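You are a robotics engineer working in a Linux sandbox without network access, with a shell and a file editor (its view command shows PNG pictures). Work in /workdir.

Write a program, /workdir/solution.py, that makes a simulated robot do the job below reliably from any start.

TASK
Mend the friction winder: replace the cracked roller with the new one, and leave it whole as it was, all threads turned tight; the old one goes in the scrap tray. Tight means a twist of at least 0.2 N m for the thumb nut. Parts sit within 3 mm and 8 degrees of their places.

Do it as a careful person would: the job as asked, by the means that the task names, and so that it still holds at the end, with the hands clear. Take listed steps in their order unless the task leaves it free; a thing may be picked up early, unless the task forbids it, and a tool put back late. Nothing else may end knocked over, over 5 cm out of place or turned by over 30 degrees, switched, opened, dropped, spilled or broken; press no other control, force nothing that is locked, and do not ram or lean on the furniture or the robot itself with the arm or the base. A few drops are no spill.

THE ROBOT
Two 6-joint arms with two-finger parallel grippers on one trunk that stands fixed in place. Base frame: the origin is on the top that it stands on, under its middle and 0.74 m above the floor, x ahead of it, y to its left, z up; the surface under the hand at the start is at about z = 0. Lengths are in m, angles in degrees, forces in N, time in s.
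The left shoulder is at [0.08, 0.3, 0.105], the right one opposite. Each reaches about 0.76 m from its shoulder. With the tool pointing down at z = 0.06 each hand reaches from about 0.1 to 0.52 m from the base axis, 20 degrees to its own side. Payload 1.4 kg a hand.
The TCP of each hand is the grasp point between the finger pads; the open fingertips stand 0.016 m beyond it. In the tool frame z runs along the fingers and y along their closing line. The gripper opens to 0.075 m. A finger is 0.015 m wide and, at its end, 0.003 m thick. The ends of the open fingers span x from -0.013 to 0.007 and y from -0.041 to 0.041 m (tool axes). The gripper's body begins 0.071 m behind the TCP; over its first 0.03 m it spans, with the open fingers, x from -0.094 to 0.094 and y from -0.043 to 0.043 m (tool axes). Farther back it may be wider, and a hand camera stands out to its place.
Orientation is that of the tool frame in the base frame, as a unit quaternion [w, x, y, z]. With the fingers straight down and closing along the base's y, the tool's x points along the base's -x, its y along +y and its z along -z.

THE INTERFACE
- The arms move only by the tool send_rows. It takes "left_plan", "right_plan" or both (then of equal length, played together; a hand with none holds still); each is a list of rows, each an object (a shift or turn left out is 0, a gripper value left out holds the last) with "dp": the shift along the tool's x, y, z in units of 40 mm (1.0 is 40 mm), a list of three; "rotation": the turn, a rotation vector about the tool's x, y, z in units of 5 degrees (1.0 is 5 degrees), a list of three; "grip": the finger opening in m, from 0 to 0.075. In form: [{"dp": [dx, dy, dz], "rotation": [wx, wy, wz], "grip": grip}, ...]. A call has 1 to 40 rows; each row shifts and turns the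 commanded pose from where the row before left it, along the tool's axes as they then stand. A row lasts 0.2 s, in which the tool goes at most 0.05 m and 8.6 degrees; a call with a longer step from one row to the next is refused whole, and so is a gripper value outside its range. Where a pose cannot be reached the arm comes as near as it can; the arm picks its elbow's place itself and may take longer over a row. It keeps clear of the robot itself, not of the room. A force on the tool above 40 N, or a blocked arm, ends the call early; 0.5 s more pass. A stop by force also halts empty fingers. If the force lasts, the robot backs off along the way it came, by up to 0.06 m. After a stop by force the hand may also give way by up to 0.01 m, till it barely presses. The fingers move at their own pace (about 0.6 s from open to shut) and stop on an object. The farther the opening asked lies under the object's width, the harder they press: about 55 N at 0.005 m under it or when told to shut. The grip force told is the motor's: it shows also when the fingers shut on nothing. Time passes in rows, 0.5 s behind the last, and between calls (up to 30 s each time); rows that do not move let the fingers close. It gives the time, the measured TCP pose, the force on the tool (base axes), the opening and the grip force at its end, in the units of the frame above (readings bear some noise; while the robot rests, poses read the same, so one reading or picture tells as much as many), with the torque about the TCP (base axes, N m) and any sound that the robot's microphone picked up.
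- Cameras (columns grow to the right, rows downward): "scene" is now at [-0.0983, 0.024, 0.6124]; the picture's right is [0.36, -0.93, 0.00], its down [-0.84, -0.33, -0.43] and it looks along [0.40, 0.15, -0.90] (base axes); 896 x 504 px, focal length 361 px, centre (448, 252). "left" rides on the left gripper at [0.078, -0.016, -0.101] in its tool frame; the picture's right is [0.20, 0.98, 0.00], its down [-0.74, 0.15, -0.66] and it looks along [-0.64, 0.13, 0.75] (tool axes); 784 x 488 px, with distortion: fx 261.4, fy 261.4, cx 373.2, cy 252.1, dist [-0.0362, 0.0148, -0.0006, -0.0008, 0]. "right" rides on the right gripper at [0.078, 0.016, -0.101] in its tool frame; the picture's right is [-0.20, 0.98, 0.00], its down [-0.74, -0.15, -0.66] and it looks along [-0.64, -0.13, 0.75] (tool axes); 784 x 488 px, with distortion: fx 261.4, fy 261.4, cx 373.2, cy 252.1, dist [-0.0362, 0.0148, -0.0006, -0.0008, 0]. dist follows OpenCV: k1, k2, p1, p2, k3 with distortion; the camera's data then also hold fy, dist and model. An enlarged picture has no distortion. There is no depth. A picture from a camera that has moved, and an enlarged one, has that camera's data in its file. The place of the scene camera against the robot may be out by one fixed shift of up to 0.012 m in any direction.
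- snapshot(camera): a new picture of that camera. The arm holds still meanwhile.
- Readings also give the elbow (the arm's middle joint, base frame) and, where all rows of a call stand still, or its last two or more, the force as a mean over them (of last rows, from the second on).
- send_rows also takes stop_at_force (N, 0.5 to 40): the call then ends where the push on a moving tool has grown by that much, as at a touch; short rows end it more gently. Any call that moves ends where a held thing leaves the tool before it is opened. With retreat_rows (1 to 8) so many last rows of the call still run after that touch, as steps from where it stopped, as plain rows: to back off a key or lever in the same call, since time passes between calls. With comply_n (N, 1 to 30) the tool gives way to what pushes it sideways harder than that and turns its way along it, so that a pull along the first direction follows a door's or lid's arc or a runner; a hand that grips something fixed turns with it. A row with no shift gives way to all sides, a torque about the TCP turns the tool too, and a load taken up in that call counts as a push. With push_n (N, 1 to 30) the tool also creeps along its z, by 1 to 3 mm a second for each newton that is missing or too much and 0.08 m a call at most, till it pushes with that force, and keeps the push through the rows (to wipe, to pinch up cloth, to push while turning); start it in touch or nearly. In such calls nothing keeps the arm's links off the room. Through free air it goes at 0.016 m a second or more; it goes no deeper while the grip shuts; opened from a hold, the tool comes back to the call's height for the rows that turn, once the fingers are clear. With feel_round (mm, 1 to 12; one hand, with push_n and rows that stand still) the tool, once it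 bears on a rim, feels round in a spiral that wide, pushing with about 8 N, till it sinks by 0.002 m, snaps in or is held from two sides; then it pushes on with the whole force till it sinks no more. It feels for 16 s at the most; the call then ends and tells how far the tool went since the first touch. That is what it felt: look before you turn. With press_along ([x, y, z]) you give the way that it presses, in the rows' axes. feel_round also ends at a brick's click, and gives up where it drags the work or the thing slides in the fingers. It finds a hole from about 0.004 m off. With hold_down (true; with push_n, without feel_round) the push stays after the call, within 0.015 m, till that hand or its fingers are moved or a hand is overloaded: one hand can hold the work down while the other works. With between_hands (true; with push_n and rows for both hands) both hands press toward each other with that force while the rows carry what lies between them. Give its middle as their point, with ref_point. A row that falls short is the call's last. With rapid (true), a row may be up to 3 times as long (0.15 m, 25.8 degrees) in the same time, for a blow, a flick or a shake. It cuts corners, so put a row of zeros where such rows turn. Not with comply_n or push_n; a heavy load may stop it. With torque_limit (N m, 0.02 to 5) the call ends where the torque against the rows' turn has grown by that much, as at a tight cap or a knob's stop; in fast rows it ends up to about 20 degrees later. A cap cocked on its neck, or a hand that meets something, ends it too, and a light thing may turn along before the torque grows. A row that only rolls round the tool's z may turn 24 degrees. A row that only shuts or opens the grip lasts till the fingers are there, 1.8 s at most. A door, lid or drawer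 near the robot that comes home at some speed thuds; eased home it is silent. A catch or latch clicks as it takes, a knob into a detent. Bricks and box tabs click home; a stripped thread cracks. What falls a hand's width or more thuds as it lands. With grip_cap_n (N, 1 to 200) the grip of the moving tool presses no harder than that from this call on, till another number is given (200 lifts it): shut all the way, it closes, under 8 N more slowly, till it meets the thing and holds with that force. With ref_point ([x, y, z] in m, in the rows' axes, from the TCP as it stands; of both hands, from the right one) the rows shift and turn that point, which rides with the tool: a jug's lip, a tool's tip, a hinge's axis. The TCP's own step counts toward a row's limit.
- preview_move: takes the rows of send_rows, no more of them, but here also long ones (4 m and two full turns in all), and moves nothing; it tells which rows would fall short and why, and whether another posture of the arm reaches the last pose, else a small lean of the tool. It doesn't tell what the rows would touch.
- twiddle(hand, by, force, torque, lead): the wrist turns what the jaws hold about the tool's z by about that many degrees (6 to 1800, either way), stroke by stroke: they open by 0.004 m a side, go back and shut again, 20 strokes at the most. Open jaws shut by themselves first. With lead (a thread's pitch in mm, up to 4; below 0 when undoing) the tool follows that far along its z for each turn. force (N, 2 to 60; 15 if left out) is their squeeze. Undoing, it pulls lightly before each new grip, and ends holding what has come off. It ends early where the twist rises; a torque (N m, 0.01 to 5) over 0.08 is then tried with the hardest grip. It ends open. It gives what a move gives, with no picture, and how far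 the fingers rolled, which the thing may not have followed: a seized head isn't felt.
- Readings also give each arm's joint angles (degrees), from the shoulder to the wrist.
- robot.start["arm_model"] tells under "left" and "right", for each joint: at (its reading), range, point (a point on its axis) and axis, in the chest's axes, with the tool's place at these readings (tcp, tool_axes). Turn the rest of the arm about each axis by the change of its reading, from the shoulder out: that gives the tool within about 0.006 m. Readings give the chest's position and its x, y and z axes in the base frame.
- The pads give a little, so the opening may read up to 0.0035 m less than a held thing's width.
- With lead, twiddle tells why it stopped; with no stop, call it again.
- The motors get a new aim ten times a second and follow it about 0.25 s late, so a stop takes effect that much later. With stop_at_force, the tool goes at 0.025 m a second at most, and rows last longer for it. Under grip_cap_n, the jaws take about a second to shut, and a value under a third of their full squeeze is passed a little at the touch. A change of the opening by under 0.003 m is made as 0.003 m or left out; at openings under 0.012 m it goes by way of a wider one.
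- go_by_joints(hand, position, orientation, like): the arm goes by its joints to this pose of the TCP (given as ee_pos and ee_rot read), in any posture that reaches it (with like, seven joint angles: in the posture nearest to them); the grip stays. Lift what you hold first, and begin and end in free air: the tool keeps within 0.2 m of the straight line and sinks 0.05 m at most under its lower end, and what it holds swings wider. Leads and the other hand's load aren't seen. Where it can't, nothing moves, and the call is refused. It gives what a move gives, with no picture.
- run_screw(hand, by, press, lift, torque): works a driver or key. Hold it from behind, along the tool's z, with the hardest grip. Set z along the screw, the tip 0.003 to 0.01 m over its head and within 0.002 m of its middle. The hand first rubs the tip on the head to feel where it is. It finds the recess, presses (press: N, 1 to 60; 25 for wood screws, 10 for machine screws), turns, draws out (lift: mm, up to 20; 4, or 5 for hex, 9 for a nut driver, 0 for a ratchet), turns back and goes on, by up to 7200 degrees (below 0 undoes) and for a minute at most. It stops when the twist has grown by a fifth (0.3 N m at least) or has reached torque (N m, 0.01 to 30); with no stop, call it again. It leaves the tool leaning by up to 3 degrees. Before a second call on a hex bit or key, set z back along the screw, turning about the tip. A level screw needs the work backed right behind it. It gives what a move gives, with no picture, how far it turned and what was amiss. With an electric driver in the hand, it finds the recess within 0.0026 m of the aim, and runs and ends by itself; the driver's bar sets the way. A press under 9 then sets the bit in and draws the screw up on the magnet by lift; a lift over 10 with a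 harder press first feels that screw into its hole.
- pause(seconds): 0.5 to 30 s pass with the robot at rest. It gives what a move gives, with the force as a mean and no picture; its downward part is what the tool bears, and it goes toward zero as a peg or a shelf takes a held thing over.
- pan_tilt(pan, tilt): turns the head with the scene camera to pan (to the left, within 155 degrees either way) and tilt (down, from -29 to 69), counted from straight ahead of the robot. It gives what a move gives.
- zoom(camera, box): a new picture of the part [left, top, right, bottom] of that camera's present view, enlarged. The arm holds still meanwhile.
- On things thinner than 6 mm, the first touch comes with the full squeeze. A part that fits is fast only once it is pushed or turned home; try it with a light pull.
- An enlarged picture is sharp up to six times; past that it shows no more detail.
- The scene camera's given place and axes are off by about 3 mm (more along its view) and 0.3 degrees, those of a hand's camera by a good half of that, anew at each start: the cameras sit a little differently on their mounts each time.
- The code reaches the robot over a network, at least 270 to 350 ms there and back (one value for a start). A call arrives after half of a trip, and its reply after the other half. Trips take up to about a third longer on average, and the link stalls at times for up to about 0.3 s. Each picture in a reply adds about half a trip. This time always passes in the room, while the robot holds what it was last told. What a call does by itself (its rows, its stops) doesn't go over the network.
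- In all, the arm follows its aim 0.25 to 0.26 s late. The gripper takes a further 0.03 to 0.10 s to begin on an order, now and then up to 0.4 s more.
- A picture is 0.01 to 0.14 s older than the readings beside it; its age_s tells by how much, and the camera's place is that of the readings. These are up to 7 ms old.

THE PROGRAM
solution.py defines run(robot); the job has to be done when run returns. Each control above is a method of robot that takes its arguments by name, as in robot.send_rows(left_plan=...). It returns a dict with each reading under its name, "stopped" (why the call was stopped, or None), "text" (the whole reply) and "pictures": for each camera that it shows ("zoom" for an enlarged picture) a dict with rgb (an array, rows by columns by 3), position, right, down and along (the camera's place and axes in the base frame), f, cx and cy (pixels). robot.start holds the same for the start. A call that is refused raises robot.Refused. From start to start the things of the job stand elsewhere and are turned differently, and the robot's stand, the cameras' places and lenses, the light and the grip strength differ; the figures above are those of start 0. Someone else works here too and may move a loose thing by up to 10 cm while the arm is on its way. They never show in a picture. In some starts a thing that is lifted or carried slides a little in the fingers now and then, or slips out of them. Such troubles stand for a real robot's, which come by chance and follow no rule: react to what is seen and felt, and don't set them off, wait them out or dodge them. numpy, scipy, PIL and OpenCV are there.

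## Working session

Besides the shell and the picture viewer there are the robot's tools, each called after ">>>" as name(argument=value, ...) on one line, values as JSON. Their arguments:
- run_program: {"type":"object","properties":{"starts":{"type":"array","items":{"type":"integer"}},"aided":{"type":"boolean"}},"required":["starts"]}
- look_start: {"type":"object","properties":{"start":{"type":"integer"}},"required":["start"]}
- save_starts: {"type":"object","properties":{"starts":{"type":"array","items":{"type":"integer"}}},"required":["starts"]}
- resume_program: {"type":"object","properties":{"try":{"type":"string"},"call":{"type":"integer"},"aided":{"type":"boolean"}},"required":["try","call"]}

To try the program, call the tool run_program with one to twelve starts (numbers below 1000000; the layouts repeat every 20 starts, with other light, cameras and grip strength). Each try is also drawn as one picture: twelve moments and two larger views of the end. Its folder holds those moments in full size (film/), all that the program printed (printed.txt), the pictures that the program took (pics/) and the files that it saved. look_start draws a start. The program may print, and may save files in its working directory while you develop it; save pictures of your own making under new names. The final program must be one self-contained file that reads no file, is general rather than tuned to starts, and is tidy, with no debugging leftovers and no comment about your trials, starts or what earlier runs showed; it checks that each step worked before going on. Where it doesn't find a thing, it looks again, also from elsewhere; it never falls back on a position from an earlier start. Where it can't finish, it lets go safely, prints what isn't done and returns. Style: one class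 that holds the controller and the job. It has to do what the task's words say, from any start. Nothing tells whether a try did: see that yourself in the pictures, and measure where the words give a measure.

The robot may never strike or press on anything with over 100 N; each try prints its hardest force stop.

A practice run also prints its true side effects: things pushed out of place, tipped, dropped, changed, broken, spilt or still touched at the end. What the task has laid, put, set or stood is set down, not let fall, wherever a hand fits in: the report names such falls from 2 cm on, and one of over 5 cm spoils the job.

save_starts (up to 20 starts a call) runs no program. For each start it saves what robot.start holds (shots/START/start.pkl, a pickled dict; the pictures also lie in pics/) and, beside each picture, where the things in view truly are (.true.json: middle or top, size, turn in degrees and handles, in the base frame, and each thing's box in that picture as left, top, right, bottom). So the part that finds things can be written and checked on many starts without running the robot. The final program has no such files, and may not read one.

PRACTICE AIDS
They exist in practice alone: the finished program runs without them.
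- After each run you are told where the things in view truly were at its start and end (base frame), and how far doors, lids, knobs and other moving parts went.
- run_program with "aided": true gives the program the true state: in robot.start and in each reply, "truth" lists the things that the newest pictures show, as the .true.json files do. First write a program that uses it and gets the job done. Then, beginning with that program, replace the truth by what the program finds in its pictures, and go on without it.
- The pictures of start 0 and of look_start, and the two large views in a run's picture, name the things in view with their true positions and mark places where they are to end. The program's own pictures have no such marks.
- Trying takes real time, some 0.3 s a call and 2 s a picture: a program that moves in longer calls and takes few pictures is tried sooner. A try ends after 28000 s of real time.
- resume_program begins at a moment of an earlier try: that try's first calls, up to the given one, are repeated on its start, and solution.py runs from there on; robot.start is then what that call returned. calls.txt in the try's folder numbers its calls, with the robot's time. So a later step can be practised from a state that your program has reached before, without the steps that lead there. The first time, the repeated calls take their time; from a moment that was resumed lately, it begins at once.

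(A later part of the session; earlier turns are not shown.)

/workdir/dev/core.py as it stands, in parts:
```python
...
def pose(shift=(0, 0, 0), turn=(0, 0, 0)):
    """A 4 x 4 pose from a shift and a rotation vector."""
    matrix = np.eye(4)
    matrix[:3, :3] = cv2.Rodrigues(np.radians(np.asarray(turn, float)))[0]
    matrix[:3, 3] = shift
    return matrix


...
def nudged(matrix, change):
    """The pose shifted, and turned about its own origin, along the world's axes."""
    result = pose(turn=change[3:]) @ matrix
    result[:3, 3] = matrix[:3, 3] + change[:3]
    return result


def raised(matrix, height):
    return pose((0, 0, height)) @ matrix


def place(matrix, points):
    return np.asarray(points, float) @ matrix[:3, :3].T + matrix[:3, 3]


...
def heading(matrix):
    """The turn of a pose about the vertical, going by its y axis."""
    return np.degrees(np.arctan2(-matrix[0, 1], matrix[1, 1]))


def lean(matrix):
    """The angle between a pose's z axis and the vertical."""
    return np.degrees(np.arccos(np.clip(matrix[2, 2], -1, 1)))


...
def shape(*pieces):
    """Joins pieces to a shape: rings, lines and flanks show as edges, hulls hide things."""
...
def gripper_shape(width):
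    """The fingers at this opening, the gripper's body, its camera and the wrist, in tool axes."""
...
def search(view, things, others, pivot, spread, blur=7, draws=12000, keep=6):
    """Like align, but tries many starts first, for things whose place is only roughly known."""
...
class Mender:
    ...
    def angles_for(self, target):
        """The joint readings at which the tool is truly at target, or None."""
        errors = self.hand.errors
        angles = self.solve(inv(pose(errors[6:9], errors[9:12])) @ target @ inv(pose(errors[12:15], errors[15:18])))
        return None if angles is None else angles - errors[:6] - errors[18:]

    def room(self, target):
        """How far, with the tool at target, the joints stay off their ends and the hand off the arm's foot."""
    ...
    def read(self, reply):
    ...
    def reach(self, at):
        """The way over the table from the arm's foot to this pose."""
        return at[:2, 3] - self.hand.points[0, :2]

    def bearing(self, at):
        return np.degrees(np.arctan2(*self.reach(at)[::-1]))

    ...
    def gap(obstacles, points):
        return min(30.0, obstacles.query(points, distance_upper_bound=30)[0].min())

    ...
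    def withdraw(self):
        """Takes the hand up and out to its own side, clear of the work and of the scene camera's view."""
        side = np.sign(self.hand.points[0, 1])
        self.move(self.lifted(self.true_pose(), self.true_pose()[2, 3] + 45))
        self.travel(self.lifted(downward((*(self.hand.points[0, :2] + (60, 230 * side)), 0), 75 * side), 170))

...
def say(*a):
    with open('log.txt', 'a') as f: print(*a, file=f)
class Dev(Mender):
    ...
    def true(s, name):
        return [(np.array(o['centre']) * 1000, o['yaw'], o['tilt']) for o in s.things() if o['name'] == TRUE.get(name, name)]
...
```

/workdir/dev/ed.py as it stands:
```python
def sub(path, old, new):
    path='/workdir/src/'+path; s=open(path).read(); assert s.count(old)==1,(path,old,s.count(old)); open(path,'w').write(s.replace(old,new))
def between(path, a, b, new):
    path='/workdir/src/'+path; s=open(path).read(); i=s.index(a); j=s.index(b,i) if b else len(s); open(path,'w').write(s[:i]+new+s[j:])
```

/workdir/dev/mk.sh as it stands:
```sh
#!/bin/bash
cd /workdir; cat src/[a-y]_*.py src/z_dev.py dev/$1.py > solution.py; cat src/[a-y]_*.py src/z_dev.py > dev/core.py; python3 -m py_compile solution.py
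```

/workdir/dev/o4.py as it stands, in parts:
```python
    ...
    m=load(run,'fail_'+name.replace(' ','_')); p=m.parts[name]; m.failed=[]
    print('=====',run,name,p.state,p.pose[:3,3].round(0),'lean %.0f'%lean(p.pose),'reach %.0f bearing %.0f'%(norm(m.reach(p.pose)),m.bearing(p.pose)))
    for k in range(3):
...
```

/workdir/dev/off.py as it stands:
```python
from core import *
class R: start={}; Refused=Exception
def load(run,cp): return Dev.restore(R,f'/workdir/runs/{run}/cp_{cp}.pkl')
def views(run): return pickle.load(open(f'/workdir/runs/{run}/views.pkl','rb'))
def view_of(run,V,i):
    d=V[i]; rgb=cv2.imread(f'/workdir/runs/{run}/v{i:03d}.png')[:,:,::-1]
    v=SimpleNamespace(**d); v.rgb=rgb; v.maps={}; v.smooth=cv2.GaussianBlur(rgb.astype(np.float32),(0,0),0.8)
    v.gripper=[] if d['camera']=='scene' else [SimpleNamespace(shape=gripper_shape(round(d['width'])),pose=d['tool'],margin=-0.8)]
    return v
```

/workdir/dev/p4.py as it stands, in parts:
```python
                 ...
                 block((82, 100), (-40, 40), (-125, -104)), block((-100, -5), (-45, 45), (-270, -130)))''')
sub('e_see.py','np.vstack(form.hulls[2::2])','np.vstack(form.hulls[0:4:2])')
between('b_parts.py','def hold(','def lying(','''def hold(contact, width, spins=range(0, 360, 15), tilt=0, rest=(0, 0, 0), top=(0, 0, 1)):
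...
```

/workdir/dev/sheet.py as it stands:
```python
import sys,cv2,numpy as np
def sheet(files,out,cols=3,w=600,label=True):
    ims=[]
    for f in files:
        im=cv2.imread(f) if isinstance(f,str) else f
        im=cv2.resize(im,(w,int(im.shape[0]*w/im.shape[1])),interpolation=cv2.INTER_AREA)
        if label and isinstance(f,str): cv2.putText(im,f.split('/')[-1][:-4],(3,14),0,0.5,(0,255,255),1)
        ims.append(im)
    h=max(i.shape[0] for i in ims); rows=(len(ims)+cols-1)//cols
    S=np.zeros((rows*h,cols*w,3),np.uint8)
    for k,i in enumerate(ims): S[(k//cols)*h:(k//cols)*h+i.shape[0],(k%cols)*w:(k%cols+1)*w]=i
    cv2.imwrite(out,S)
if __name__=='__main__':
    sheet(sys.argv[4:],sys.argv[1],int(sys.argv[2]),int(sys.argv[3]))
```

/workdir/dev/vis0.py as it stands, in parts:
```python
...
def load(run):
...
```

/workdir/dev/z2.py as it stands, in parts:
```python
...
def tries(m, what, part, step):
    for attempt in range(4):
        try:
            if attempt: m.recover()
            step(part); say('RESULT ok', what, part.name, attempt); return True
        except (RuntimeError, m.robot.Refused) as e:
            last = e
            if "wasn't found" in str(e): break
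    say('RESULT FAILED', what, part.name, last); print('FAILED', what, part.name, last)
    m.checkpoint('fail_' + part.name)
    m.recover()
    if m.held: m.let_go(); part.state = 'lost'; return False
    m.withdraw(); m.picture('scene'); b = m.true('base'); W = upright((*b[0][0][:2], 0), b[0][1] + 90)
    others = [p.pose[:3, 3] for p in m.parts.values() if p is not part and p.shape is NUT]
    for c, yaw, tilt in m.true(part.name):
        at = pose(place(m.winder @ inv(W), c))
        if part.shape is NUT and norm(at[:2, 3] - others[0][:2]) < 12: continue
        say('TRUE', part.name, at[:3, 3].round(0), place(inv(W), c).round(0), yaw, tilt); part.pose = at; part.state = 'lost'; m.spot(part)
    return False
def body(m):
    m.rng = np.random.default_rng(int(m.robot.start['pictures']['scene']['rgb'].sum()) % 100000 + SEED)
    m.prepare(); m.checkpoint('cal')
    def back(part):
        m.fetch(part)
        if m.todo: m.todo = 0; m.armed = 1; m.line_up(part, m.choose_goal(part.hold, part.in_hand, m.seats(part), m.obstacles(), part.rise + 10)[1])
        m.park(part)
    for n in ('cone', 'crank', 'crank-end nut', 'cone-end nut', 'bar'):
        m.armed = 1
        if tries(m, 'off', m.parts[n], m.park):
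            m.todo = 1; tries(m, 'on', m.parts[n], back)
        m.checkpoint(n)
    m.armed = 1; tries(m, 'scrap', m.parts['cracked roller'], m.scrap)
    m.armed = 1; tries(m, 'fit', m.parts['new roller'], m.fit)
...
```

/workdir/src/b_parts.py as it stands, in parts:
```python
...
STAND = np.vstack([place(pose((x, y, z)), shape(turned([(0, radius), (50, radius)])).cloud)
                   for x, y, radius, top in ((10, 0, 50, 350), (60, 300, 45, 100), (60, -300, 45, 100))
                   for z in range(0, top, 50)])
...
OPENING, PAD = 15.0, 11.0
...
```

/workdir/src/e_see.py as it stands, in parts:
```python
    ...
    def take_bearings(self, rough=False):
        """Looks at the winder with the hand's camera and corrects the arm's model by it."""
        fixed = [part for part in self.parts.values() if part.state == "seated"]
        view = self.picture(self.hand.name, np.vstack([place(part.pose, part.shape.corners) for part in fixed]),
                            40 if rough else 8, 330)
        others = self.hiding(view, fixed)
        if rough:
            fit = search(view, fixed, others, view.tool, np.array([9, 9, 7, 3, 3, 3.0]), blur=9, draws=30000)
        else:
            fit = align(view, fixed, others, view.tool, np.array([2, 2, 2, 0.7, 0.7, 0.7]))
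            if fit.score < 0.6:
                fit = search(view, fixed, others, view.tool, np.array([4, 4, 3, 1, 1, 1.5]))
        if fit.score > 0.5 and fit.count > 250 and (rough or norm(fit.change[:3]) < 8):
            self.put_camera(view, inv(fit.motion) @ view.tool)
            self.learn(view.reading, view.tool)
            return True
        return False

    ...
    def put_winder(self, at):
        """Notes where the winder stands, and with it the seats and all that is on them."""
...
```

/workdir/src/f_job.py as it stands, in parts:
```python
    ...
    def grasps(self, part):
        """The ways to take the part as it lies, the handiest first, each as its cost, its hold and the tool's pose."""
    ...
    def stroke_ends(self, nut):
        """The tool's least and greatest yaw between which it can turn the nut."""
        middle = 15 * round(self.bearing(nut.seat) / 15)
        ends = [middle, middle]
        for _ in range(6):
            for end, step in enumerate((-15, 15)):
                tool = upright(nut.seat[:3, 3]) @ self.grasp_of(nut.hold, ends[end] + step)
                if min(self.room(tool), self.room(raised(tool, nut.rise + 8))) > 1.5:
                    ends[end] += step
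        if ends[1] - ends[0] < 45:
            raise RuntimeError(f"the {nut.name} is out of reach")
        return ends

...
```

```bash
cd /workdir; python3 - <<'E'
import sys; sys.path.insert(0,'dev')
from ed import *
sub('e_see.py','fit.count > 250','fit.count > 350')
s=open('dev/z2.py').read()
s=s.replace("""        m.armed = 1
        if tries(m, 'off'""","""        m.armed = 1
        if n in ('cone', 'bar'):
            d = m.rng.normal(size=2); d *= m.rng.uniform(20, 90) / norm(d); d[0] = abs(d[0]); a = m.rng.uniform(-20, 20); say('INJECT winder belief', d.round(), round(a))
            m.withdraw(); m.put_winder(nudged(m.winder, np.r_[d, 0, 0, 0, a]))
        if tries(m, 'off'""")
s=s.replace("""    m.armed = 1; tries(m, 'scrap'""","""    m.tray.pose = nudged(m.tray.pose, np.r_[m.rng.uniform(20, 70), -m.rng.uniform(0, 50), 0, 0, 0, 20])
    m.armed = 1; tries(m, 'scrap'""").replace('range(4):','range(6):')
open('dev/z2.py','w').write(s)
E
dev/mk.sh z2
```

```text
(no output)
```

>>> run_program(starts=[1,5,8,13], aided=true)

```text
start 1: the program ran to its end; ended at 1918 s after 846 calls; force stops 0; side effects: none; picture: runs/030_start1/film.png
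truly, at the start (base frame, m): drive wheel middle [0.27, 0.22, 0.04], turned -90.0 degrees; bridge bar middle [0.27, 0.19, 0.044], turned -90.0 degrees; thumb nut middle [0.27, 0.292, 0.056], turned -90.0 degrees; thumb nut middle [0.27, 0.088, 0.056], turned -90.0 degrees; winder crank middle [0.27, 0.234, 0.077], turned -90.0 degrees; yarn cone middle [0.27, 0.146, 0.086], turned -90.0 degrees; cracked roller middle [0.27, 0.147, 0.025], turned -90.0 degrees; winder scrap top [0.267, -0.075, 0.004], turned -97.0 degrees; yellow t-shirt middle [0.428, -0.336, 0.032], its own corners (two of the hem, then the upper outer ends) [[0.349, -0.34, 0.001], [0.421, -0.332, 0.001], [0.477, -0.434, 0.001], [0.373, -0.259, 0.001]], the middle of its top edge [0.512, -0.358, 0.005], 20% lying open; winder base middle [0.27, 0.19, 0.032], turned -90.0 degrees; leaflet middle [0.536, 0.485, 0.133], turned -93.0 degrees; spares tray middle [0.199, 0.416, 0.006], turned -98.0 degrees; scrap tray middle [0.267, -0.075, 0.014], turned -97.0 degrees
truly, at the end (base frame, m): 
FAILED off cone the left hand was held up: out of reach
FAILED on crank the hand can't get at the crank
FAILED off cone-end nut the cone-end nut wasn't found

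start 5: the program ran to its end; ended at 2076 s after 905 calls; force stops 1, the hardest at 41 N; side effects: winder worn was dropped, not set down; picture: runs/030_start5/film.png
truly, at the start (base frame, m): drive wheel middle [0.27, 0.17, 0.04], turned -90.0 degrees; new roller middle [0.221, 0.35, 0.015], turned -97.0 degrees; bridge bar middle [0.27, 0.14, 0.044], turned -90.0 degrees; thumb nut middle [0.27, 0.242, 0.056], turned -90.0 degrees; thumb nut middle [0.27, 0.038, 0.056], turned -90.0 degrees; winder crank middle [0.27, 0.184, 0.077], turned -90.0 degrees; yarn cone middle [0.27, 0.096, 0.086], turned -90.0 degrees; cracked roller middle [0.27, 0.097, 0.025], turned -90.0 degrees; winder scrap top [0.19, -0.07, 0.004], turned 141.0 degrees; yellow t-shirt middle [0.428, -0.386, 0.032], its own corners (two of the hem, then the upper outer ends) [[0.349, -0.39, 0.001], [0.421, -0.382, 0.001], [0.477, -0.484, 0.001], [0.373, -0.309, 0.001]], the middle of its top edge [0.512, -0.408, 0.005], 20% lying open; leaflet middle [0.531, 0.419, 0.133], turned -89.0 degrees; spares tray middle [0.221, 0.35, 0.006], turned -97.0 degrees; winder base middle [0.27, 0.14, 0.032], turned -90.0 degrees; scrap tray middle [0.19, -0.07, 0.014], turned 141.0 degrees
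truly, at the end (base frame, m): drive wheel middle [0.27, 0.168, 0.04], turned -90.0 degrees; new roller middle [0.271, 0.094, 0.025], turned -8.0 degrees; bridge bar middle [0.373, 0.139, 0.004], turned -90.0 degrees; thumb nut middle [0.304, -0.033, 0.008], turned 72.0 degrees; winder crank middle [0.145, 0.207, 0.011], turned -19.0 degrees; yarn cone middle [0.004, 0.111, 0.037], turned 84.0 degrees; cracked roller middle [0.213, -0.087, 0.015], turned 3.0 degrees; winder scrap top [0.19, -0.071, 0.004], turned 141.0 degrees; winder base middle [0.27, 0.138, 0.032], turned -89.0 degrees; scrap tray middle [0.19, -0.071, 0.014], turned 141.0 degrees; spares tray middle [0.228, 0.348, 0.006], turned -96.0 degrees; yellow t-shirt middle [0.428, -0.386, 0.032], its own corners (two of the hem, then the upper outer ends) [[0.349, -0.39, 0.001], [0.421, -0.382, 0.001], [0.477, -0.484, 0.001], [0.373, -0.309, 0.001]], the middle of its top edge [0.512, -0.408, 0.005], 20% lying open; leaflet middle [0.531, 0.419, 0.133], turned -89.0 degrees
FAILED on cone the left hand was held up: out of reach
FAILED off crank the hand can't get at the crank
FAILED off crank-end nut something is in the left hand's way

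start 8: the program ran to its end; ended at 1897 s after 848 calls; force stops 1, the hardest at 42 N; side effects: none; picture: runs/030_start8/film.png
truly, at the start (base frame, m): drive wheel middle [0.22, 0.17, 0.04], turned -90.0 degrees; new roller middle [0.206, 0.351, 0.015], turned -77.0 degrees; bridge bar middle [0.22, 0.14, 0.044], turned -90.0 degrees; thumb nut middle [0.22, 0.242, 0.056], turned -90.0 degrees; thumb nut middle [0.22, 0.038, 0.056], turned -90.0 degrees; winder crank middle [0.22, 0.184, 0.077], turned -90.0 degrees; yarn cone middle [0.22, 0.096, 0.086], turned -90.0 degrees; winder scrap top [0.198, -0.114, 0.004], turned -109.0 degrees; yellow t-shirt middle [0.378, -0.386, 0.032], its own corners (two of the hem, then the upper outer ends) [[0.299, -0.39, 0.001], [0.371, -0.382, 0.001], [0.427, -0.484, 0.001], [0.323, -0.309, 0.001]], the middle of its top edge [0.462, -0.408, 0.005], 20% lying open; leaflet middle [0.528, 0.441, 0.133], turned -91.0 degrees; spares tray middle [0.206, 0.351, 0.006], turned -77.0 degrees; winder base middle [0.22, 0.14, 0.032], turned -90.0 degrees; scrap tray middle [0.198, -0.114, 0.014], turned -109.0 degrees; mini skein middle [0.81, -0.3, 0.037], turned -70.0 degrees
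truly, at the end (base frame, m): drive wheel middle [0.218, 0.17, 0.04], turned -88.0 degrees; new roller middle [0.219, 0.096, 0.025], turned -147.0 degrees; bridge bar middle [0.3, 0.115, 0.004], turned -88.0 degrees; thumb nut middle [0.313, 0.275, 0.008], turned -155.0 degrees; thumb nut middle [0.245, -0.024, 0.008], turned 55.0 degrees; winder crank middle [0.094, 0.173, 0.022], turned 0.0 degrees; cracked roller middle [0.208, -0.126, 0.022], turned 20.0 degrees; winder scrap top [0.198, -0.114, 0.004], turned -109.0 degrees; winder base middle [0.218, 0.14, 0.032], turned -89.0 degrees; scrap tray middle [0.198, -0.114, 0.014], turned -109.0 degrees; spares tray middle [0.206, 0.35, 0.006], turned -77.0 degrees; yellow t-shirt middle [0.378, -0.386, 0.032], its own corners (two of the hem, then the upper outer ends) [[0.299, -0.39, 0.001], [0.371, -0.382, 0.001], [0.427, -0.484, 0.001], [0.323, -0.309, 0.001]], the middle of its top edge [0.462, -0.408, 0.005], 20% lying open
truly, parts that move: yarn guide slides from 0 (shut) to 12 (open) mm: -0 at the start, -0 to -0 on the way, -0 at the end
FAILED off cone there is no clear way for the hand
FAILED off bar something is in the left hand's way

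start 13: the program ran to its end; ended at 287 s after 128 calls; force stops 0; side effects: none; picture: runs/030_start13/film.png
truly, at the start (base frame, m): drive wheel middle [0.27, 0.17, 0.04], turned -90.0 degrees; new roller middle [0.228, 0.384, 0.015], turned -126.0 degrees; bridge bar middle [0.27, 0.14, 0.044], turned -90.0 degrees; thumb nut middle [0.27, 0.242, 0.056], turned -90.0 degrees; thumb nut middle [0.27, 0.038, 0.056], turned -90.0 degrees; winder crank middle [0.27, 0.184, 0.077], turned -90.0 degrees; yarn cone middle [0.27, 0.096, 0.086], turned -90.0 degrees; winder scrap top [0.233, -0.109, 0.004], turned -96.0 degrees; yellow t-shirt middle [0.428, -0.386, 0.032], its own corners (two of the hem, then the upper outer ends) [[0.349, -0.39, 0.001], [0.421, -0.382, 0.001], [0.477, -0.484, 0.001], [0.373, -0.309, 0.001]], the middle of its top edge [0.512, -0.408, 0.005], 20% lying open; leaflet middle [0.528, 0.425, 0.133], turned -98.0 degrees; spares tray middle [0.228, 0.384, 0.006], turned -126.0 degrees; winder base middle [0.27, 0.14, 0.032], turned -90.0 degrees; scrap tray middle [0.233, -0.109, 0.014], turned -96.0 degrees; yarn guide middle [0.787, 0.292, 0.224], slid to -0.0 (shut 0.0, open 0.012)
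truly, at the end (base frame, m): drive wheel middle [0.27, 0.169, 0.04], turned -90.0 degrees; new roller middle [0.228, 0.384, 0.015], turned -126.0 degrees; bridge bar middle [0.271, 0.139, 0.044], turned -90.0 degrees; thumb nut middle [0.27, 0.241, 0.056], turned -90.0 degrees; thumb nut middle [0.271, 0.037, 0.056], turned -90.0 degrees; winder crank middle [0.27, 0.183, 0.077], turned -90.0 degrees; yarn cone middle [-0.015, -0.144, 0.025], turned 168.0 degrees; cracked roller middle [0.271, 0.096, 0.025], turned -90.0 degrees; winder scrap top [0.233, -0.109, 0.004], turned -96.0 degrees; spares tray middle [0.228, 0.384, 0.006], turned -126.0 degrees; yellow t-shirt middle [0.428, -0.386, 0.032], its own corners (two of the hem, then the upper outer ends) [[0.349, -0.39, 0.001], [0.421, -0.382, 0.001], [0.477, -0.484, 0.001], [0.373, -0.309, 0.001]], the middle of its top edge [0.512, -0.408, 0.005], 20% lying open; leaflet middle [0.528, 0.425, 0.133], turned -98.0 degrees; winder base middle [0.271, 0.139, 0.032], turned -90.0 degrees
truly, parts that move: yarn guide slides from 0 (shut) to 12 (open) mm: -0 at the start, -0 to -0 on the way, -0 at the end
FAILED on cone there is no clear way for the hand
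e(tool, gripper_shape(75).cloud))), 75)
    ~~~~~~~~~~~^^^^^^^^^^^^^^^^^^^^^^^^^^^^^^^^^^^^^^^^^^^^^^^^^^^^^^^^^^^^^^^^^^^^^^^^^^^^^^^^^^^^^^^^^^^^
  File "solution.py", line 692, in travel
    raise RuntimeError("there is no clear way for the hand")
RuntimeError: there is no clear way for the hand
```

```bash
cd /workdir; python3 dev/ev.py 030 | cut -c1-520
```

```text
===== runs/030_start1
FAILED off cone the left hand was :: 16:INJECT winder belief [ 11. -25.] -14; 23:!the winder isn't where it was; 48:INJECT cone [389. 117. 148.]; 65:!the left hand was held up: out of reach; id v23 m0.68 s0.41 [-212 -401 18] l104/104 e570; 83:!the left hand was held up: out of reach; id v30 m0.74 s0.50 [-208 -379 43] l94/104 e558; 101:!the left hand was held up: out of reach; id v37 m0.69 s0.40 [-215 -398 26] l103/104 e572; 119:!the left hand was held up: out of reach
       TRUE cone [586.   7.  25.] [ 316. -189.   25.] 109.0 104
ok off crank 1 :: id v51 m1.07 s0.72 [-119 17 11] l89/90 e1 1 downs
FAILED on crank the hand can't ge :: 199:!the hand can't get at the crank; 205:!the hand can't get at the crank; 211:!the hand can't get at the crank; 217:!the hand can't get at the crank; 223:!the hand can't get at the crank; 229:!the hand can't get at the crank
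       TRUE crank [147. 228.  11.] [-122.   33.   11.] 28.0 90
ok off crank-end nut 3 :: id v68 m1.06 s0.76 [-123 32 12] l88/90 e2 1 downs
ok on crank-end nut 2 :: id v107 m0.99 s0.56 [-23 136 10] l180/5 e93 2 downs
FAILED off cone-end nut the cone- :: 642:INJECT cone-end nut [268.  88. 103.]; loc-v141 0.19; id v147 m0.68 s0.43 [ 11 -132 9] l180/26 e88; 671:!the cone-end nut wasn't found
       TRUE cone-end nut [272.  90.  92.] [   2. -105.   92.] 84.0 26
ok off bar 2 :: id v160 m0.58 s0.46 [ 14 -140 11] l66/26 e89 1 downs
ok on bar 1 :: id v187 m1.29 s0.88 [ 86 -11 4] l0/0 e95 1 downs
ok scrap cracked roller 4 :: id v202 m1.12 s0.77 [ -31 -292 23] l90/0 e251 1 downs
ok fit new roller 1 ::  0 downs
===== runs/030_start13
ok off cone 3 :: id v25 m1.44 s0.98 [-102 -128 25] l104/104 e1 1 downs
FAILED on cone there is no clear  :: 126:INJECT cone [175. 106. 151.]; 140:!there is no clear way for the hand; 147:!there is no clear way for the hand; 154:!there is no clear way for the hand; 161:!there is no clear way for the hand; 168:!there is no clear way for the hand
       TRUE cone [ -12. -144.   25.] [-286. -283.   25.] 168.0 104
===== runs/030_start5
ok off cone 3 :: id v25 m1.39 s0.92 [-158 -145 25 ] l104/104 e2 1 downs
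FAILED on cone the left hand was  :: 148:INJECT cone [170. 112. 148.]; id v50 m1.30 s0.82 [-170 -19 35] l0/0 e2; loc-v52 0.03; 170:!the cone isn't where it was; id v61 m0.36 s0.36 [-119 111 28] l128/0 e193; 190:!there is no clear way for the hand; id v67 m0.65 s0.40 [-214 -352 24] l103/0 e330; 207:!there is no clear way for the hand; id v74 m0.75 s0.48 [-210 -331 39] l93/0 e310; id v78 m0.63 s0.45 [-254 -163 30] l121/0 e139; 230:!the left hand was held up: out of reach; 241:!the left hand was held up: out of reach
       TRUE cone [ 20. 120.  37.] [-255.  -25.   37.] 86.0 0
FAILED off crank the hand can't g :: id v86 m0.45 s0.46 [-118 140 26 ] l103/0 e214; 277:INJECT crank [181. 164. 119.]; id v95 m0.98 s0.68 [-123 71 11] l97/90 e1; loc-v97 0.48; 299:!the crank isn't where it was; id v103 m0.94 s0.66 [-124 72 13] l92/90 e2; 313:!the hand can't get at the crank; 319:!the hand can't get at the crank; 325:!the hand can't get at the crank; 331:!the hand can't get at the crank
       TRUE crank [151. 218.  11.] [-124.   72.   11.] -19.0 90
FAILED off crank-end nut somethin :: id v111 m0.93 s0.64 [-123 71 11] l98/90 e1; 455:INJECT crank-end nut [289. 280. 102.]; id v132 m1.01 s0.55 [ 25 192 10] l180/180 e4; id v141 m0.98 s0.54 [ 17 186 10] l180/180 e3; 499:!the left hand was held up: out of reach; loc-v144 0.38; 509:!the crank-end nut isn't where it was; id v150 m0.99 s0.55 [ 17 186 10] l180/180 e3; loc-v152 0.39; 533:!the left hand was held up: stopped in row 2 (left hand): the fo; loc-v155 0.38; 549:!something is in the left hand's way
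       TRUE crank-end nut [297. 333.   8.] [ 22. 187.   8.] -67.0 180
ok off cone-end nut 1 :: id v160 m0.96 s0.57 [ 20 187 10 ] l180/180 e3 1 downs
ok on cone-end nut 1 :: id v197 m0.95 s0.57 [ 85 -212 10 ] l180/16 e110 2 downs
ok off bar 2 :: id v230 m1.34 s0.93 [ 98 -21 5] l0/180 e1 1 downs
ok on bar 1 :: id v244 m1.31 s0.90 [98 -1 5 ] l0/172 e69 1 downs
ok scrap cracked roller 1 :: id v259 m1.23 s0.89 [ -58 -224 15] l0/180 e2 0 downs
ok fit new roller 1 :: id v264 m1.36 s0.95 [-40 211 15] l0/0 e2 1 downs
===== runs/030_start8
FAILED off cone there is no clear :: 16:INJECT winder belief [67. 25.] 4; 23:!the winder isn't where it was; 60:INJECT cone [228.  93. 144.]; loc-v20 0.09; 76:!the left hand was held up: out of reach; 87:!the left hand was held up: out of reach; 94:!there is no clear way for the hand; 101:!there is no clear way for the hand
       TRUE cone [533. 125.  25.] [307. -12.  25.] -70.0 104
ok off crank 2 :: id v32 m1.20 s0.84 [307 -12 24] l104/104 e1 2 downs
ok on crank 2 :: id v60 m0.93 s0.67 [75 91 15] l94/93 e2 3 downs
ok off crank-end nut 1 :: id v99 m0.91 s0.49 [100 34 10] l180/180 e2 1 downs
ok on crank-end nut 1 :: id v115 m0.97 s0.56 [150 117 10] l180/180 e3 2 downs
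ok off cone-end nut 1 :: id v150 m0.90 s0.50 [ 45 -142 13] l90/90 e1 1 downs
ok on cone-end nut 1 :: id v172 m1.05 s0.64 [ 49 -159 10] l0/0 e3 2 downs
FAILED off bar something is in th :: 764:INJECT winder belief [ 57. -60.] 2; 771:!the winder isn't where it was; 797:INJECT bar [252. 118. 108.]; id v191 m1.15 s0.79 [ 80 -26 4] l0/0 e1; 823:!the left hand was held up: stopped in row 3 (left hand): the fo; 839:!something is in the left hand's way; 855:!something is in the left hand's way; 871:!something is in the left hand's way
       TRUE bar [307. 112.   4.] [ 82. -26.   4.] -88.0 0
ok scrap cracked roller 1 :: id v207 m1.14 s0.79 [ 80 -25 4] l0/0 e1 1 downs
ok fit new roller 1 :: id v237 m1.35 s0.96 [-10 211 16] l0/0 e3 0 downs
```

```bash
cd /workdir; python3 - <<'E'
import json,glob
t=json.load(open(glob.glob('shots/0/pics/*scene.true.json')[0])); t=t['things'] if isinstance(t,dict) else t
for o in t:
    if 'tray' in o['name'] or 'leaf' in o['name']: print(o)
E
sed -n 815,826p runs/030_start8/log.txt | cut -c1-330; echo; sed -n 62,95p runs/030_start8/log.txt | cut -c1-300; echo; sed -n 132,141p runs/030_start13/log.txt | cut -c1-250; echo; sed -n 54,66p runs/030_start1/log.txt | cut -c1-330; ls runs/030_start8/v19[0-3].png; python3 dev/sheet.py /tmp/s.png 3 520 runs/030_start8/v19{0,3}.png runs/030_start1/v0{01,02}.png runs/030_start5/v1{02,40}.png
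```

```text
{'name': 'leaflet', 'centre': [0.53, 0.368, 0.133], 'size': [0.42, 0.193, 0.265], 'yaw': -90.0, 'tilt': 0, 'foot_top_z': [0.0, 0.265], 'box': [345, 0, 513, 149]}
{'name': 'spares tray', 'centre': [0.205, 0.355, 0.006], 'size': [0.12, 0.1, 0.012], 'yaw': -102.0, 'tilt': 0, 'foot_top_z': [0.0, 0.012], 'box': [341, 174, 382, 236]}
{'name': 'scrap tray', 'centre': [0.236, -0.122, 0.014], 'size': [0.12, 0.1, 0.028], 'yaw': -67.0, 'tilt': 0, 'foot_top_z': [0.0, 0.028], 'box': [550, 241, 630, 299]}
   -> v191 merit 1.15 score 0.79 ['0(l0) 0.79/0.79', '6(l10) 0.68/0.79', '8(l10) 0.56/0.79', '2(l28) 0.54/0.78'] est [ 80.5 -26.    4.7] lean 0.2 err [-1.   0.5  0.7] true tilt 0 8s
 reach_for bar
      . 659 t1496 n15 [ 84.2 -26.1  43.7] y-88.8 l30.2 lag [-3.8  1.5 -2.1  0.3  0.6 -0. ] Fz 3 Tz 0.00 w44.6 
  take_bearings True a v192 0.89 n609 [-0.8 -0.   0.4 -0.  -0.4  0. ] 
  locate bar True s v193 0.97 n476 [ 0.3  0.1 -0.4  0.1  0.7 -0.2] est [ 80.8 -25.9   4.3] lean 0.5 err [-0.7  0.5  0.3] true tilt 0
      . 662 t1500 n3 [ 80.2 -23.6  31.6] y-88.7 l29.5 lag [ 0.6 -0.8 -7.2 -0.2 -0.1 -0.3] Fz 9 Tz -0.08 w44.6 
      . 663 t1501 n4 [ 79.9 -23.8  29.9] y-87.9 l30.9 lag [  0.8  -1.  -13.6   1.2  -1.   -0.9] Fz 19 Tz -0.18 w44.6 
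      . 664 t1503 n4 [ 79.1 -23.2  26.3] y-87.8 l30.8 lag [  1.7  -1.5 -10.    1.   -0.6  -1. ] Fz 28 Tz -0.24 w45.0 
      . 665 t1504 n3 [ 75.3 -22.4  31.1] y-87.4 l30.9 lag [ 0.  0.  0.  0. -0. -0.] Fz 2 Tz 0.05 w44.6 ['stops so far: 1, the hardest at 42 N', 'stopped in row 3 (left hand): the force on the tool passed its limit at 42 N (the readings are from after the stop); the commanded pose is now the measured one']
MISHAP the left hand was held up: stopped in row 3 (left hand): the force on the tool passed its limit at 42 N (the readings are from after the stop); the commanded pose is now the measured one
recover
      . 666 t1506 n4 [ 76.9 -23.2  68.3] y-87.9 l30.8 lag [-1.5  0.9  7.7 -0.2  0.6  0.5] Fz -2 Tz -0.02 w44.6 ['stops so far: 1, the hardest at 42 N']

      . 52 t116 n3 [-13.8 -50.6 143.7] y-32.3 l17.2 lag [-1.6  0.1  1.8  0.2 -0.2  0.1] Fz -1 Tz -0.03 w50.8 
      . 53 t117 n3 [-14.6 -50.8 143.6] y-32.3 l17.3 lag [-0.7  0.3  1.9  0.1 -0.2  0. ] Fz 0 Tz 0.01 w50.8 
      . 54 t118 n2 [-14.7 -49.6 159.6] y-32.1 l17.2 lag [-0.8 -0.9  0.9  0.1 -0.3 -0.2] Fz -1 Tz -0.01 w0.0 
MISHAP the cone has left the fingers
recover
      . 55 t120 n4 [-15.  -49.6 204.6] y-32.1 l17.2 lag [ 0.3 -0.1  0.  -0.1  0.  -0. ] Fz -3 Tz -0.02 w0.0 
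      . 56 t124 n10 [  1.2  59.3 172.9] y-21.9 l0.3 lag [-1.2  0.6 -3.   0.2  0.2 -0.1] Fz -0 Tz 0.05 w49.7 
 take_bearings True a v19 0.90 n1648 [ 0.1  0.9  0.6  0.   0.2 -0.1] 
park cone
 seek cone
  locate cone False s v20 0.09 n268 [ 1.7  0.8  7.5 -0.7  0.4  0. ] est [  0.  -43.3  86. ] lean 0.0 err [-307.   -31.3   61. ] true tilt 104
      . 59 t128 n7 [-35.2   0.  186.9] y-51.2 l4.6 lag [ 0.3 -2.1  3.2 -0.2 -0.4 -0.4] Fz -1 Tz 0.02 w74.9 
  take_bearings True a v21 0.86 n1614 [-0.4 -0.3 -0.1  0.1 -0.2  0.3] 
  spot cone
      . 62 t138 n27 [-188.9  -68.9  218.6] y-96.1 l17.0 lag [0. 0. 0. 0. 0. 0.] Fz 2 Tz -0.04 w74.9 ["left hand out of reach, approached as far as the arm can: row 24 (row 24: the arm would meet the robot's body; short by 0.009 m and 2.0 degrees)"]
MISHAP the left hand was held up: out of reach
recover
      . 63 t140 n5 [-189.4  -69.7  261. ] y-96.1 l21.4 lag [ 0.4  0.9  2.7 -0.6 -0.3  0.1] Fz -6 Tz -0.03 w74.9 
      . 64 t148 n27 [  0.5  60.6 172.2] y-21.7 l0.8 lag [-0.6 -0.7 -2.4  0.7  0.4 -0.2] Fz 3 Tz 0.01 w49.7 
 take_bearings True a v23 0.89 n1645 [ 0.6 -0.1  0.2 -0.1  0.1 -0.1] 
park cone
 seek cone
      . 66 t158 n29 [-188.6  -71.2  230.7] y-95.5 l15.1 lag [ 0.3  0.2 -0.8  0.1 -0.4  0. ] Fz 3 Tz -0.04 w74.9 
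  take_bearings True a v24 0.83 n733 [-1.9  1.1  1.2 -0.4 -0.2 -0.3] 
  spot cone
      . 69 t164 n18 [-188.  -108.4  236.8] y-94.9 l21.0 lag [ 0.  0.  0. -0.  0. -0.] Fz -0 Tz 0.01 w74.9 ["left hand out of reach, approached as far as the arm can: row 15 (row 15: the arm would meet the robot's body; short by 0.025 m and 5.0 degrees)"]
MISHAP the left hand was held up: out of reach
recover
      . 70 t166 n5 [-187.4 -109.1  278.1] y-94.8 l25.4 lag [-0.6  0.8  3.9 -0.7  0.1 -0. ] Fz 2 Tz 0.05 w74.9 
      . 71 t174 n28 [ -1.5  58.3 172. ] y-22.1 l0.8 lag [ 1.5  1.7 -2.3  0.8  0.1  0.2] Fz 2 Tz -0.05 w49.7 
 take_bearings True a v26 0.91 n1646 [ 1.6 -0.3 -0.7  0.1  0.3  0.3] 
park cone
 seek cone
MISHAP there is no clear way for the hand

recover
      . 105 t231 n4 [-121.4  -21.8  209.5] y-43.2 l23.0 lag [-1.3 -0.9  1.5 -0.5 -0.3 -0.3] Fz -1 Tz 0.02 w0.0 
      . 106 t235 n13 [  2.1  58.1 172.3] y-15.4 l5.7 lag [-2.2  1.9 -2.3  0.7  0.4  0.2] Fz -0 Tz -0.02 w50.5 
 take_bearings True a v37 0.89 n1636 [-0.3 -0.4  0.1 -0.1  0.2  0.2] 
fetch cone
 seek cone
      . 108 t239 n12 [-144.2   -4.1  188.2] y-66.5 l9.5 lag [ 0.2 -0.9  1.8 -0.3 -0.4 -0.5] Fz 3 Tz 0.06 w74.5 
  take_bearings True a v38 0.85 n1508 [-0.4 -0.4  0.1  0.3 -0.2  0. ] 
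  spot cone
MISHAP there is no clear way for the hand

recover
      . 44 t93 n4 [108.  -89.  149.3] y-29.8 l3.0 lag [0. 0. 0. 0. 0. 0.] Fz -2 Tz -0.05 w0.0 ['left hand out of reach, approached as far as the arm can: row 1 (row 1: joint 4 at its end (1 is at the shoulder); short by 0.009 m and 0.0 degrees)']
      . 45 t96 n14 [  0.4  61.3 171.8] y-2.6 l0.7 lag [-0.3 -1.3 -1.8  0.1  0.7  0.3] Fz 1 Tz -0.04 w49.6 
 take_bearings True a v14 0.92 n1639 [-0.4  0.6  0.6  0.   0.2 -0.1] 
park cone
 seek cone
      . 47 t100 n11 [ 57.7 -56.6 190.6] y-30.6 l9.8 lag [ 2.3 -2.5 -0.6  0.3 -0.5 -0.8] Fz -1 Tz -0.03 w74.7 
  take_bearings True a v15 0.94 n697 [-0.9 -2.1 -0.3  0.1 -0.2  0.3] 
      . 50 t103 n2 [ 59.9 -56.9 232.5] y-30.5 l19.2 lag [-1.9  2.6  2.6 -0.2 -0.3  0.1] Fz -2 Tz 0.03 w74.7 
      . 51 t110 n32 [-145.9  334.8  172.1] y74.4 l0.8 lag [-3.2  0.8 -2.1 -0.4  0.7  0.5] Fz -2 Tz -0.07 w74.7 
  spot cone
      . 53 t121 n37 [-228.8  -94.5  153.6] y-95.4 l5.5 lag [ 0.  0.  0. -0.  0. -0.] Fz -1 Tz 0.00 w74.7 ["left hand out of reach, approached as far as the arm can: row 37 (row 37: the arm would meet the robot's body; short by 0.025 m and 5.0 degrees)"]
MISHAP the left hand was held up: out of reach
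runs/030_start8/v190.png
runs/030_start8/v191.png
runs/030_start8/v192.png
runs/030_start8/v193.png
```

View /tmp/s.png

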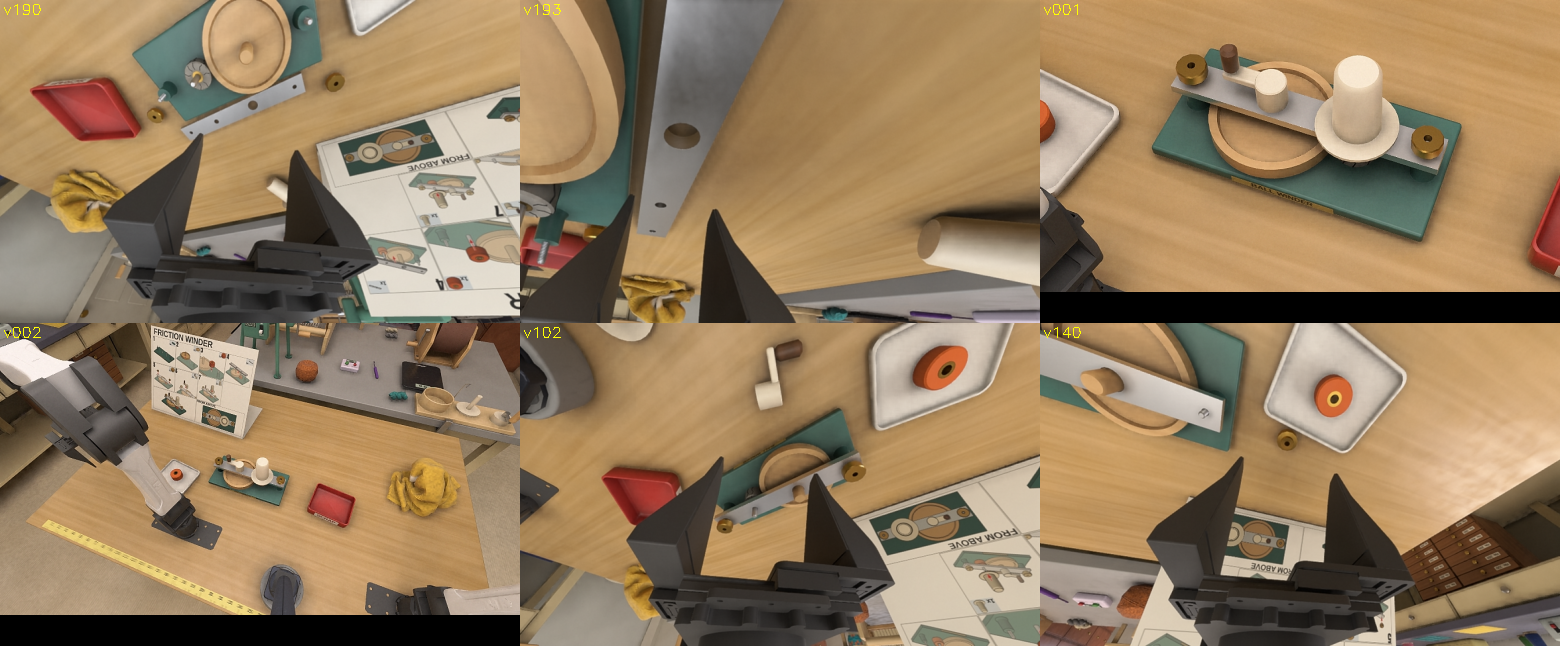

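```bash
cd /workdir; cat > dev/o7.py <<'E'
import sys; sys.path.insert(0,'dev')
from off import *
for run,name in [a.split(':') for a in sys.argv[1:]]:
    m=load(run,'fail_'+name.replace(' ','_')); p=m.parts[name]; m.failed=[]
    print('=====',run,name,p.state,p.pose[:3,3].round(0),'lean %.0f'%lean(p.pose),'reach %.0f bearing %.0f'%(norm(m.reach(p.pose)),m.bearing(p.pose)), 'axis',p.pose[:3,2])
    trees={n:cKDTree(place(q.pose,q.shape.cloud)) for n,q in m.parts.items() if q.state!='lost' and q is not p}; trees['walls']=cKDTree(m.walls); trees['stand']=cKDTree(STAND)
    out=[]
    for cost,hold,g in m.grasps(p):
        tool=p.pose@g; pts=place(tool,gripper_shape(round(hold.width+OPENING)).cloud)
        gaps={n:m.gap(t,pts) for n,t in trees.items()}; k=min(gaps,key=gaps.get)
        r=(m.room(tool),m.room(raised(tool,15))); a=m.angles_for(tool)
        out.append((min(gaps[k]/10,1+(pts[:,2].min()-.5)/3,min(r)/5),'cost %.2f w%.0f reach %.0f head %.0f lean %.0f gap %s %.1f z %.1f room %.1f %.1f %s'%(cost,hold.width,norm(m.reach(tool)),heading(tool),180-lean(tool),k,gaps[k],pts[:,2].min(),*r,None if a is None else a.round())))
    print(len(out))
    for o in sorted(out,key=first)[::-1][:7]: print('%.2f'%o[0],o[1])
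E
python3 dev/o7.py 030_start1:crank 030_start5:crank 030_start8:cone; python3 - <<'E'
import re,glob,collections
R=collections.defaultdict(list)
for f in glob.glob('/workdir/runs/029*/log.txt')+glob.glob('/workdir/runs/024*/log.txt'):
    ctx=''
    for l in open(f):
        s=l.strip()
        if s.startswith('.'): R[ctx].append(float(re.search(r'Fz (\S+)',s)[1]))
        elif not re.match('take_b|locate|check_g|CHECK|find_|->',s): ctx=s.split()[0] if s else ''
for k,v in R.items(): print(k,len(v),sorted(v)[-4:])
E
```

```text
===== 030_start1 crank loose [172. 209.  11.] lean 90 reach 144 bearing -39 axis [-0.46  0.89  0.01]
71
0.05 cost 5.10 w54 reach 125 head -62 lean 31 gap cracked roller 0.5 z 3.3 room 19.5 15.9 [ 54.  14. 128.  69.  95.  -6.]
0.05 cost 5.80 w54 reach 126 head -62 lean 41 gap cone-end nut 0.5 z -1.7 room 14.2 10.9 [ 55.  24. 122.  74.  95.  -5.]
-0.71 cost 4.46 w54 reach 123 head -62 lean 21 gap bar 7.1 z 3.8 room -3.6 6.2 [ 53.   3. 133.  64.  94.  -8.]
-1.89 cost 3.98 w14 reach 95 head -63 lean 33 gap stand 1.1 z -3.0 room -9.5 -8.1 [ 84.  -3. 142.  64. 114.  30.]
-3.83 cost 3.45 w14 reach 93 head -63 lean 31 gap stand 5.0 z -2.3 room -19.0 -19.1 [ 90. -13. 147.  62. 117.  32.]
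-4.94 cost 2.98 w14 reach 91 head -63 lean 32 gap stand 1.6 z -3.1 room -24.6 -24.7 [ 97. -23. 152.  61. 121.  35.]
-5.43 cost 3.88 w54 reach 121 head -62 lean 11 gap wheel 11.3 z 4.5 room -27.2 -16.7 [ 52.  -8. 139.  59.  93. -10.]
===== 030_start5 crank found again [154. 189.  19.] lean 92 reach 146 bearing -50 axis [ 0.35  0.94 -0.04]
52
-0.64 cost 4.47 w54 reach 123 head -110 lean 25 gap stand 19.5 z -4.4 room -1.8 -0.6 [ 85. -12. 147.  57. 113. -22.]
-0.81 cost 5.11 w54 reach 124 head -110 lean 33 gap stand 1.8 z -4.9 room 0.9 6.4 [ 86.   0. 142.  61. 115. -16.]
-0.92 cost 5.80 w54 reach 125 head -110 lean 41 gap stand 1.9 z -5.2 room 10.7 12.8 [ 87.  12. 136.  66. 117. -10.]
-1.56 cost 3.88 w54 reach 122 head -110 lean 20 gap stand 17.8 z -3.7 room -7.8 -7.7 [ 82. -26. 151.  55. 109. -29.]
-2.73 cost 3.99 w14 reach 105 head 68 lean 27 gap crank-end nut 14.9 z -6.6 room -13.7 -13.5 [ 26.  -4. 140.  73.  94.  92.]
-2.96 cost 3.36 w54 reach 121 head -110 lean 19 gap stand 4.9 z -3.4 room -14.8 -14.7 [ 76. -40. 156.  54. 103. -37.]
-3.23 cost 3.46 w14 reach 104 head 68 lean 26 gap crank-end nut 14.9 z -6.0 room -16.1 -16.0 [ 16.  -4. 141.  71.  88.  84.]
===== 030_start8 cone lost [ 31. -34.   0.] lean 0 reach 335 bearing -95 axis [0. 0. 1.]
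648
0.18 cost 1.36 w37 reach 338 head -30 lean 30 gap stand 1.8 z 18.0 room 14.8 11.9 [81. 38. 84. 73. 65. 48.]
0.17 cost 1.22 w37 reach 337 head -30 lean 20 gap stand 1.7 z 18.5 room 21.5 18.5 [84. 31. 90. 66. 72. 54.]
0.14 cost 1.46 w37 reach 338 head -30 lean 30 gap stand 1.4 z 55.0 room 7.5 4.4 [81. 36. 79. 81. 65. 48.]
0.14 cost 1.20 w37 reach 335 head -120 lean 0 gap stand 1.4 z 57.0 room 22.7 19.4 [101.  23.  87.  65.  88. -18.]
0.14 cost 1.36 w37 reach 339 head -150 lean 30 gap stand 1.4 z 18.0 room 5.1 2.2 [112.  45.  71.  83. 106. -33.]
0.13 cost 1.23 w37 reach 336 head -30 lean 10 gap stand 1.3 z 56.1 room 19.6 16.3 [88. 23. 89. 68. 80. 58.]
0.13 cost 1.24 w37 reach 335 head 180 lean 10 gap stand 1.3 z 55.9 room 26.7 23.3 [100.  13.  99.  61.  79. -78.]
 40 [3.0, 3.0, 3.0, 3.0]
get_oriented 42 [2.0, 2.0, 3.0, 3.0]
survey 63 [2.0, 2.0, 3.0, 4.0]
reach_for 3357 [4.0, 4.0, 5.0, 5.0]
draw_off 936 [3.0, 3.0, 3.0, 3.0]
set_down 145 [2.0, 2.0, 2.0, 3.0]
lower 1694 [10.0, 11.0, 11.0, 12.0]
comes_off 3713 [5.0, 5.0, 6.0, 6.0]
spot 31 [2.0, 2.0, 2.0, 2.0]
seek 30 [3.0, 3.0, 3.0, 4.0]
line_up 536 [3.0, 3.0, 3.0, 3.0]
tighten 391 [3.0, 3.0, 3.0, 4.0]
press_home 549 [31.0, 31.0, 31.0, 31.0]
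feel 201 [8.0, 8.0, 8.0, 9.0]
recover 23 [1.0, 1.0, 1.0, 2.0]
scrap 3 [-1.0, 2.0, 2.0]
```

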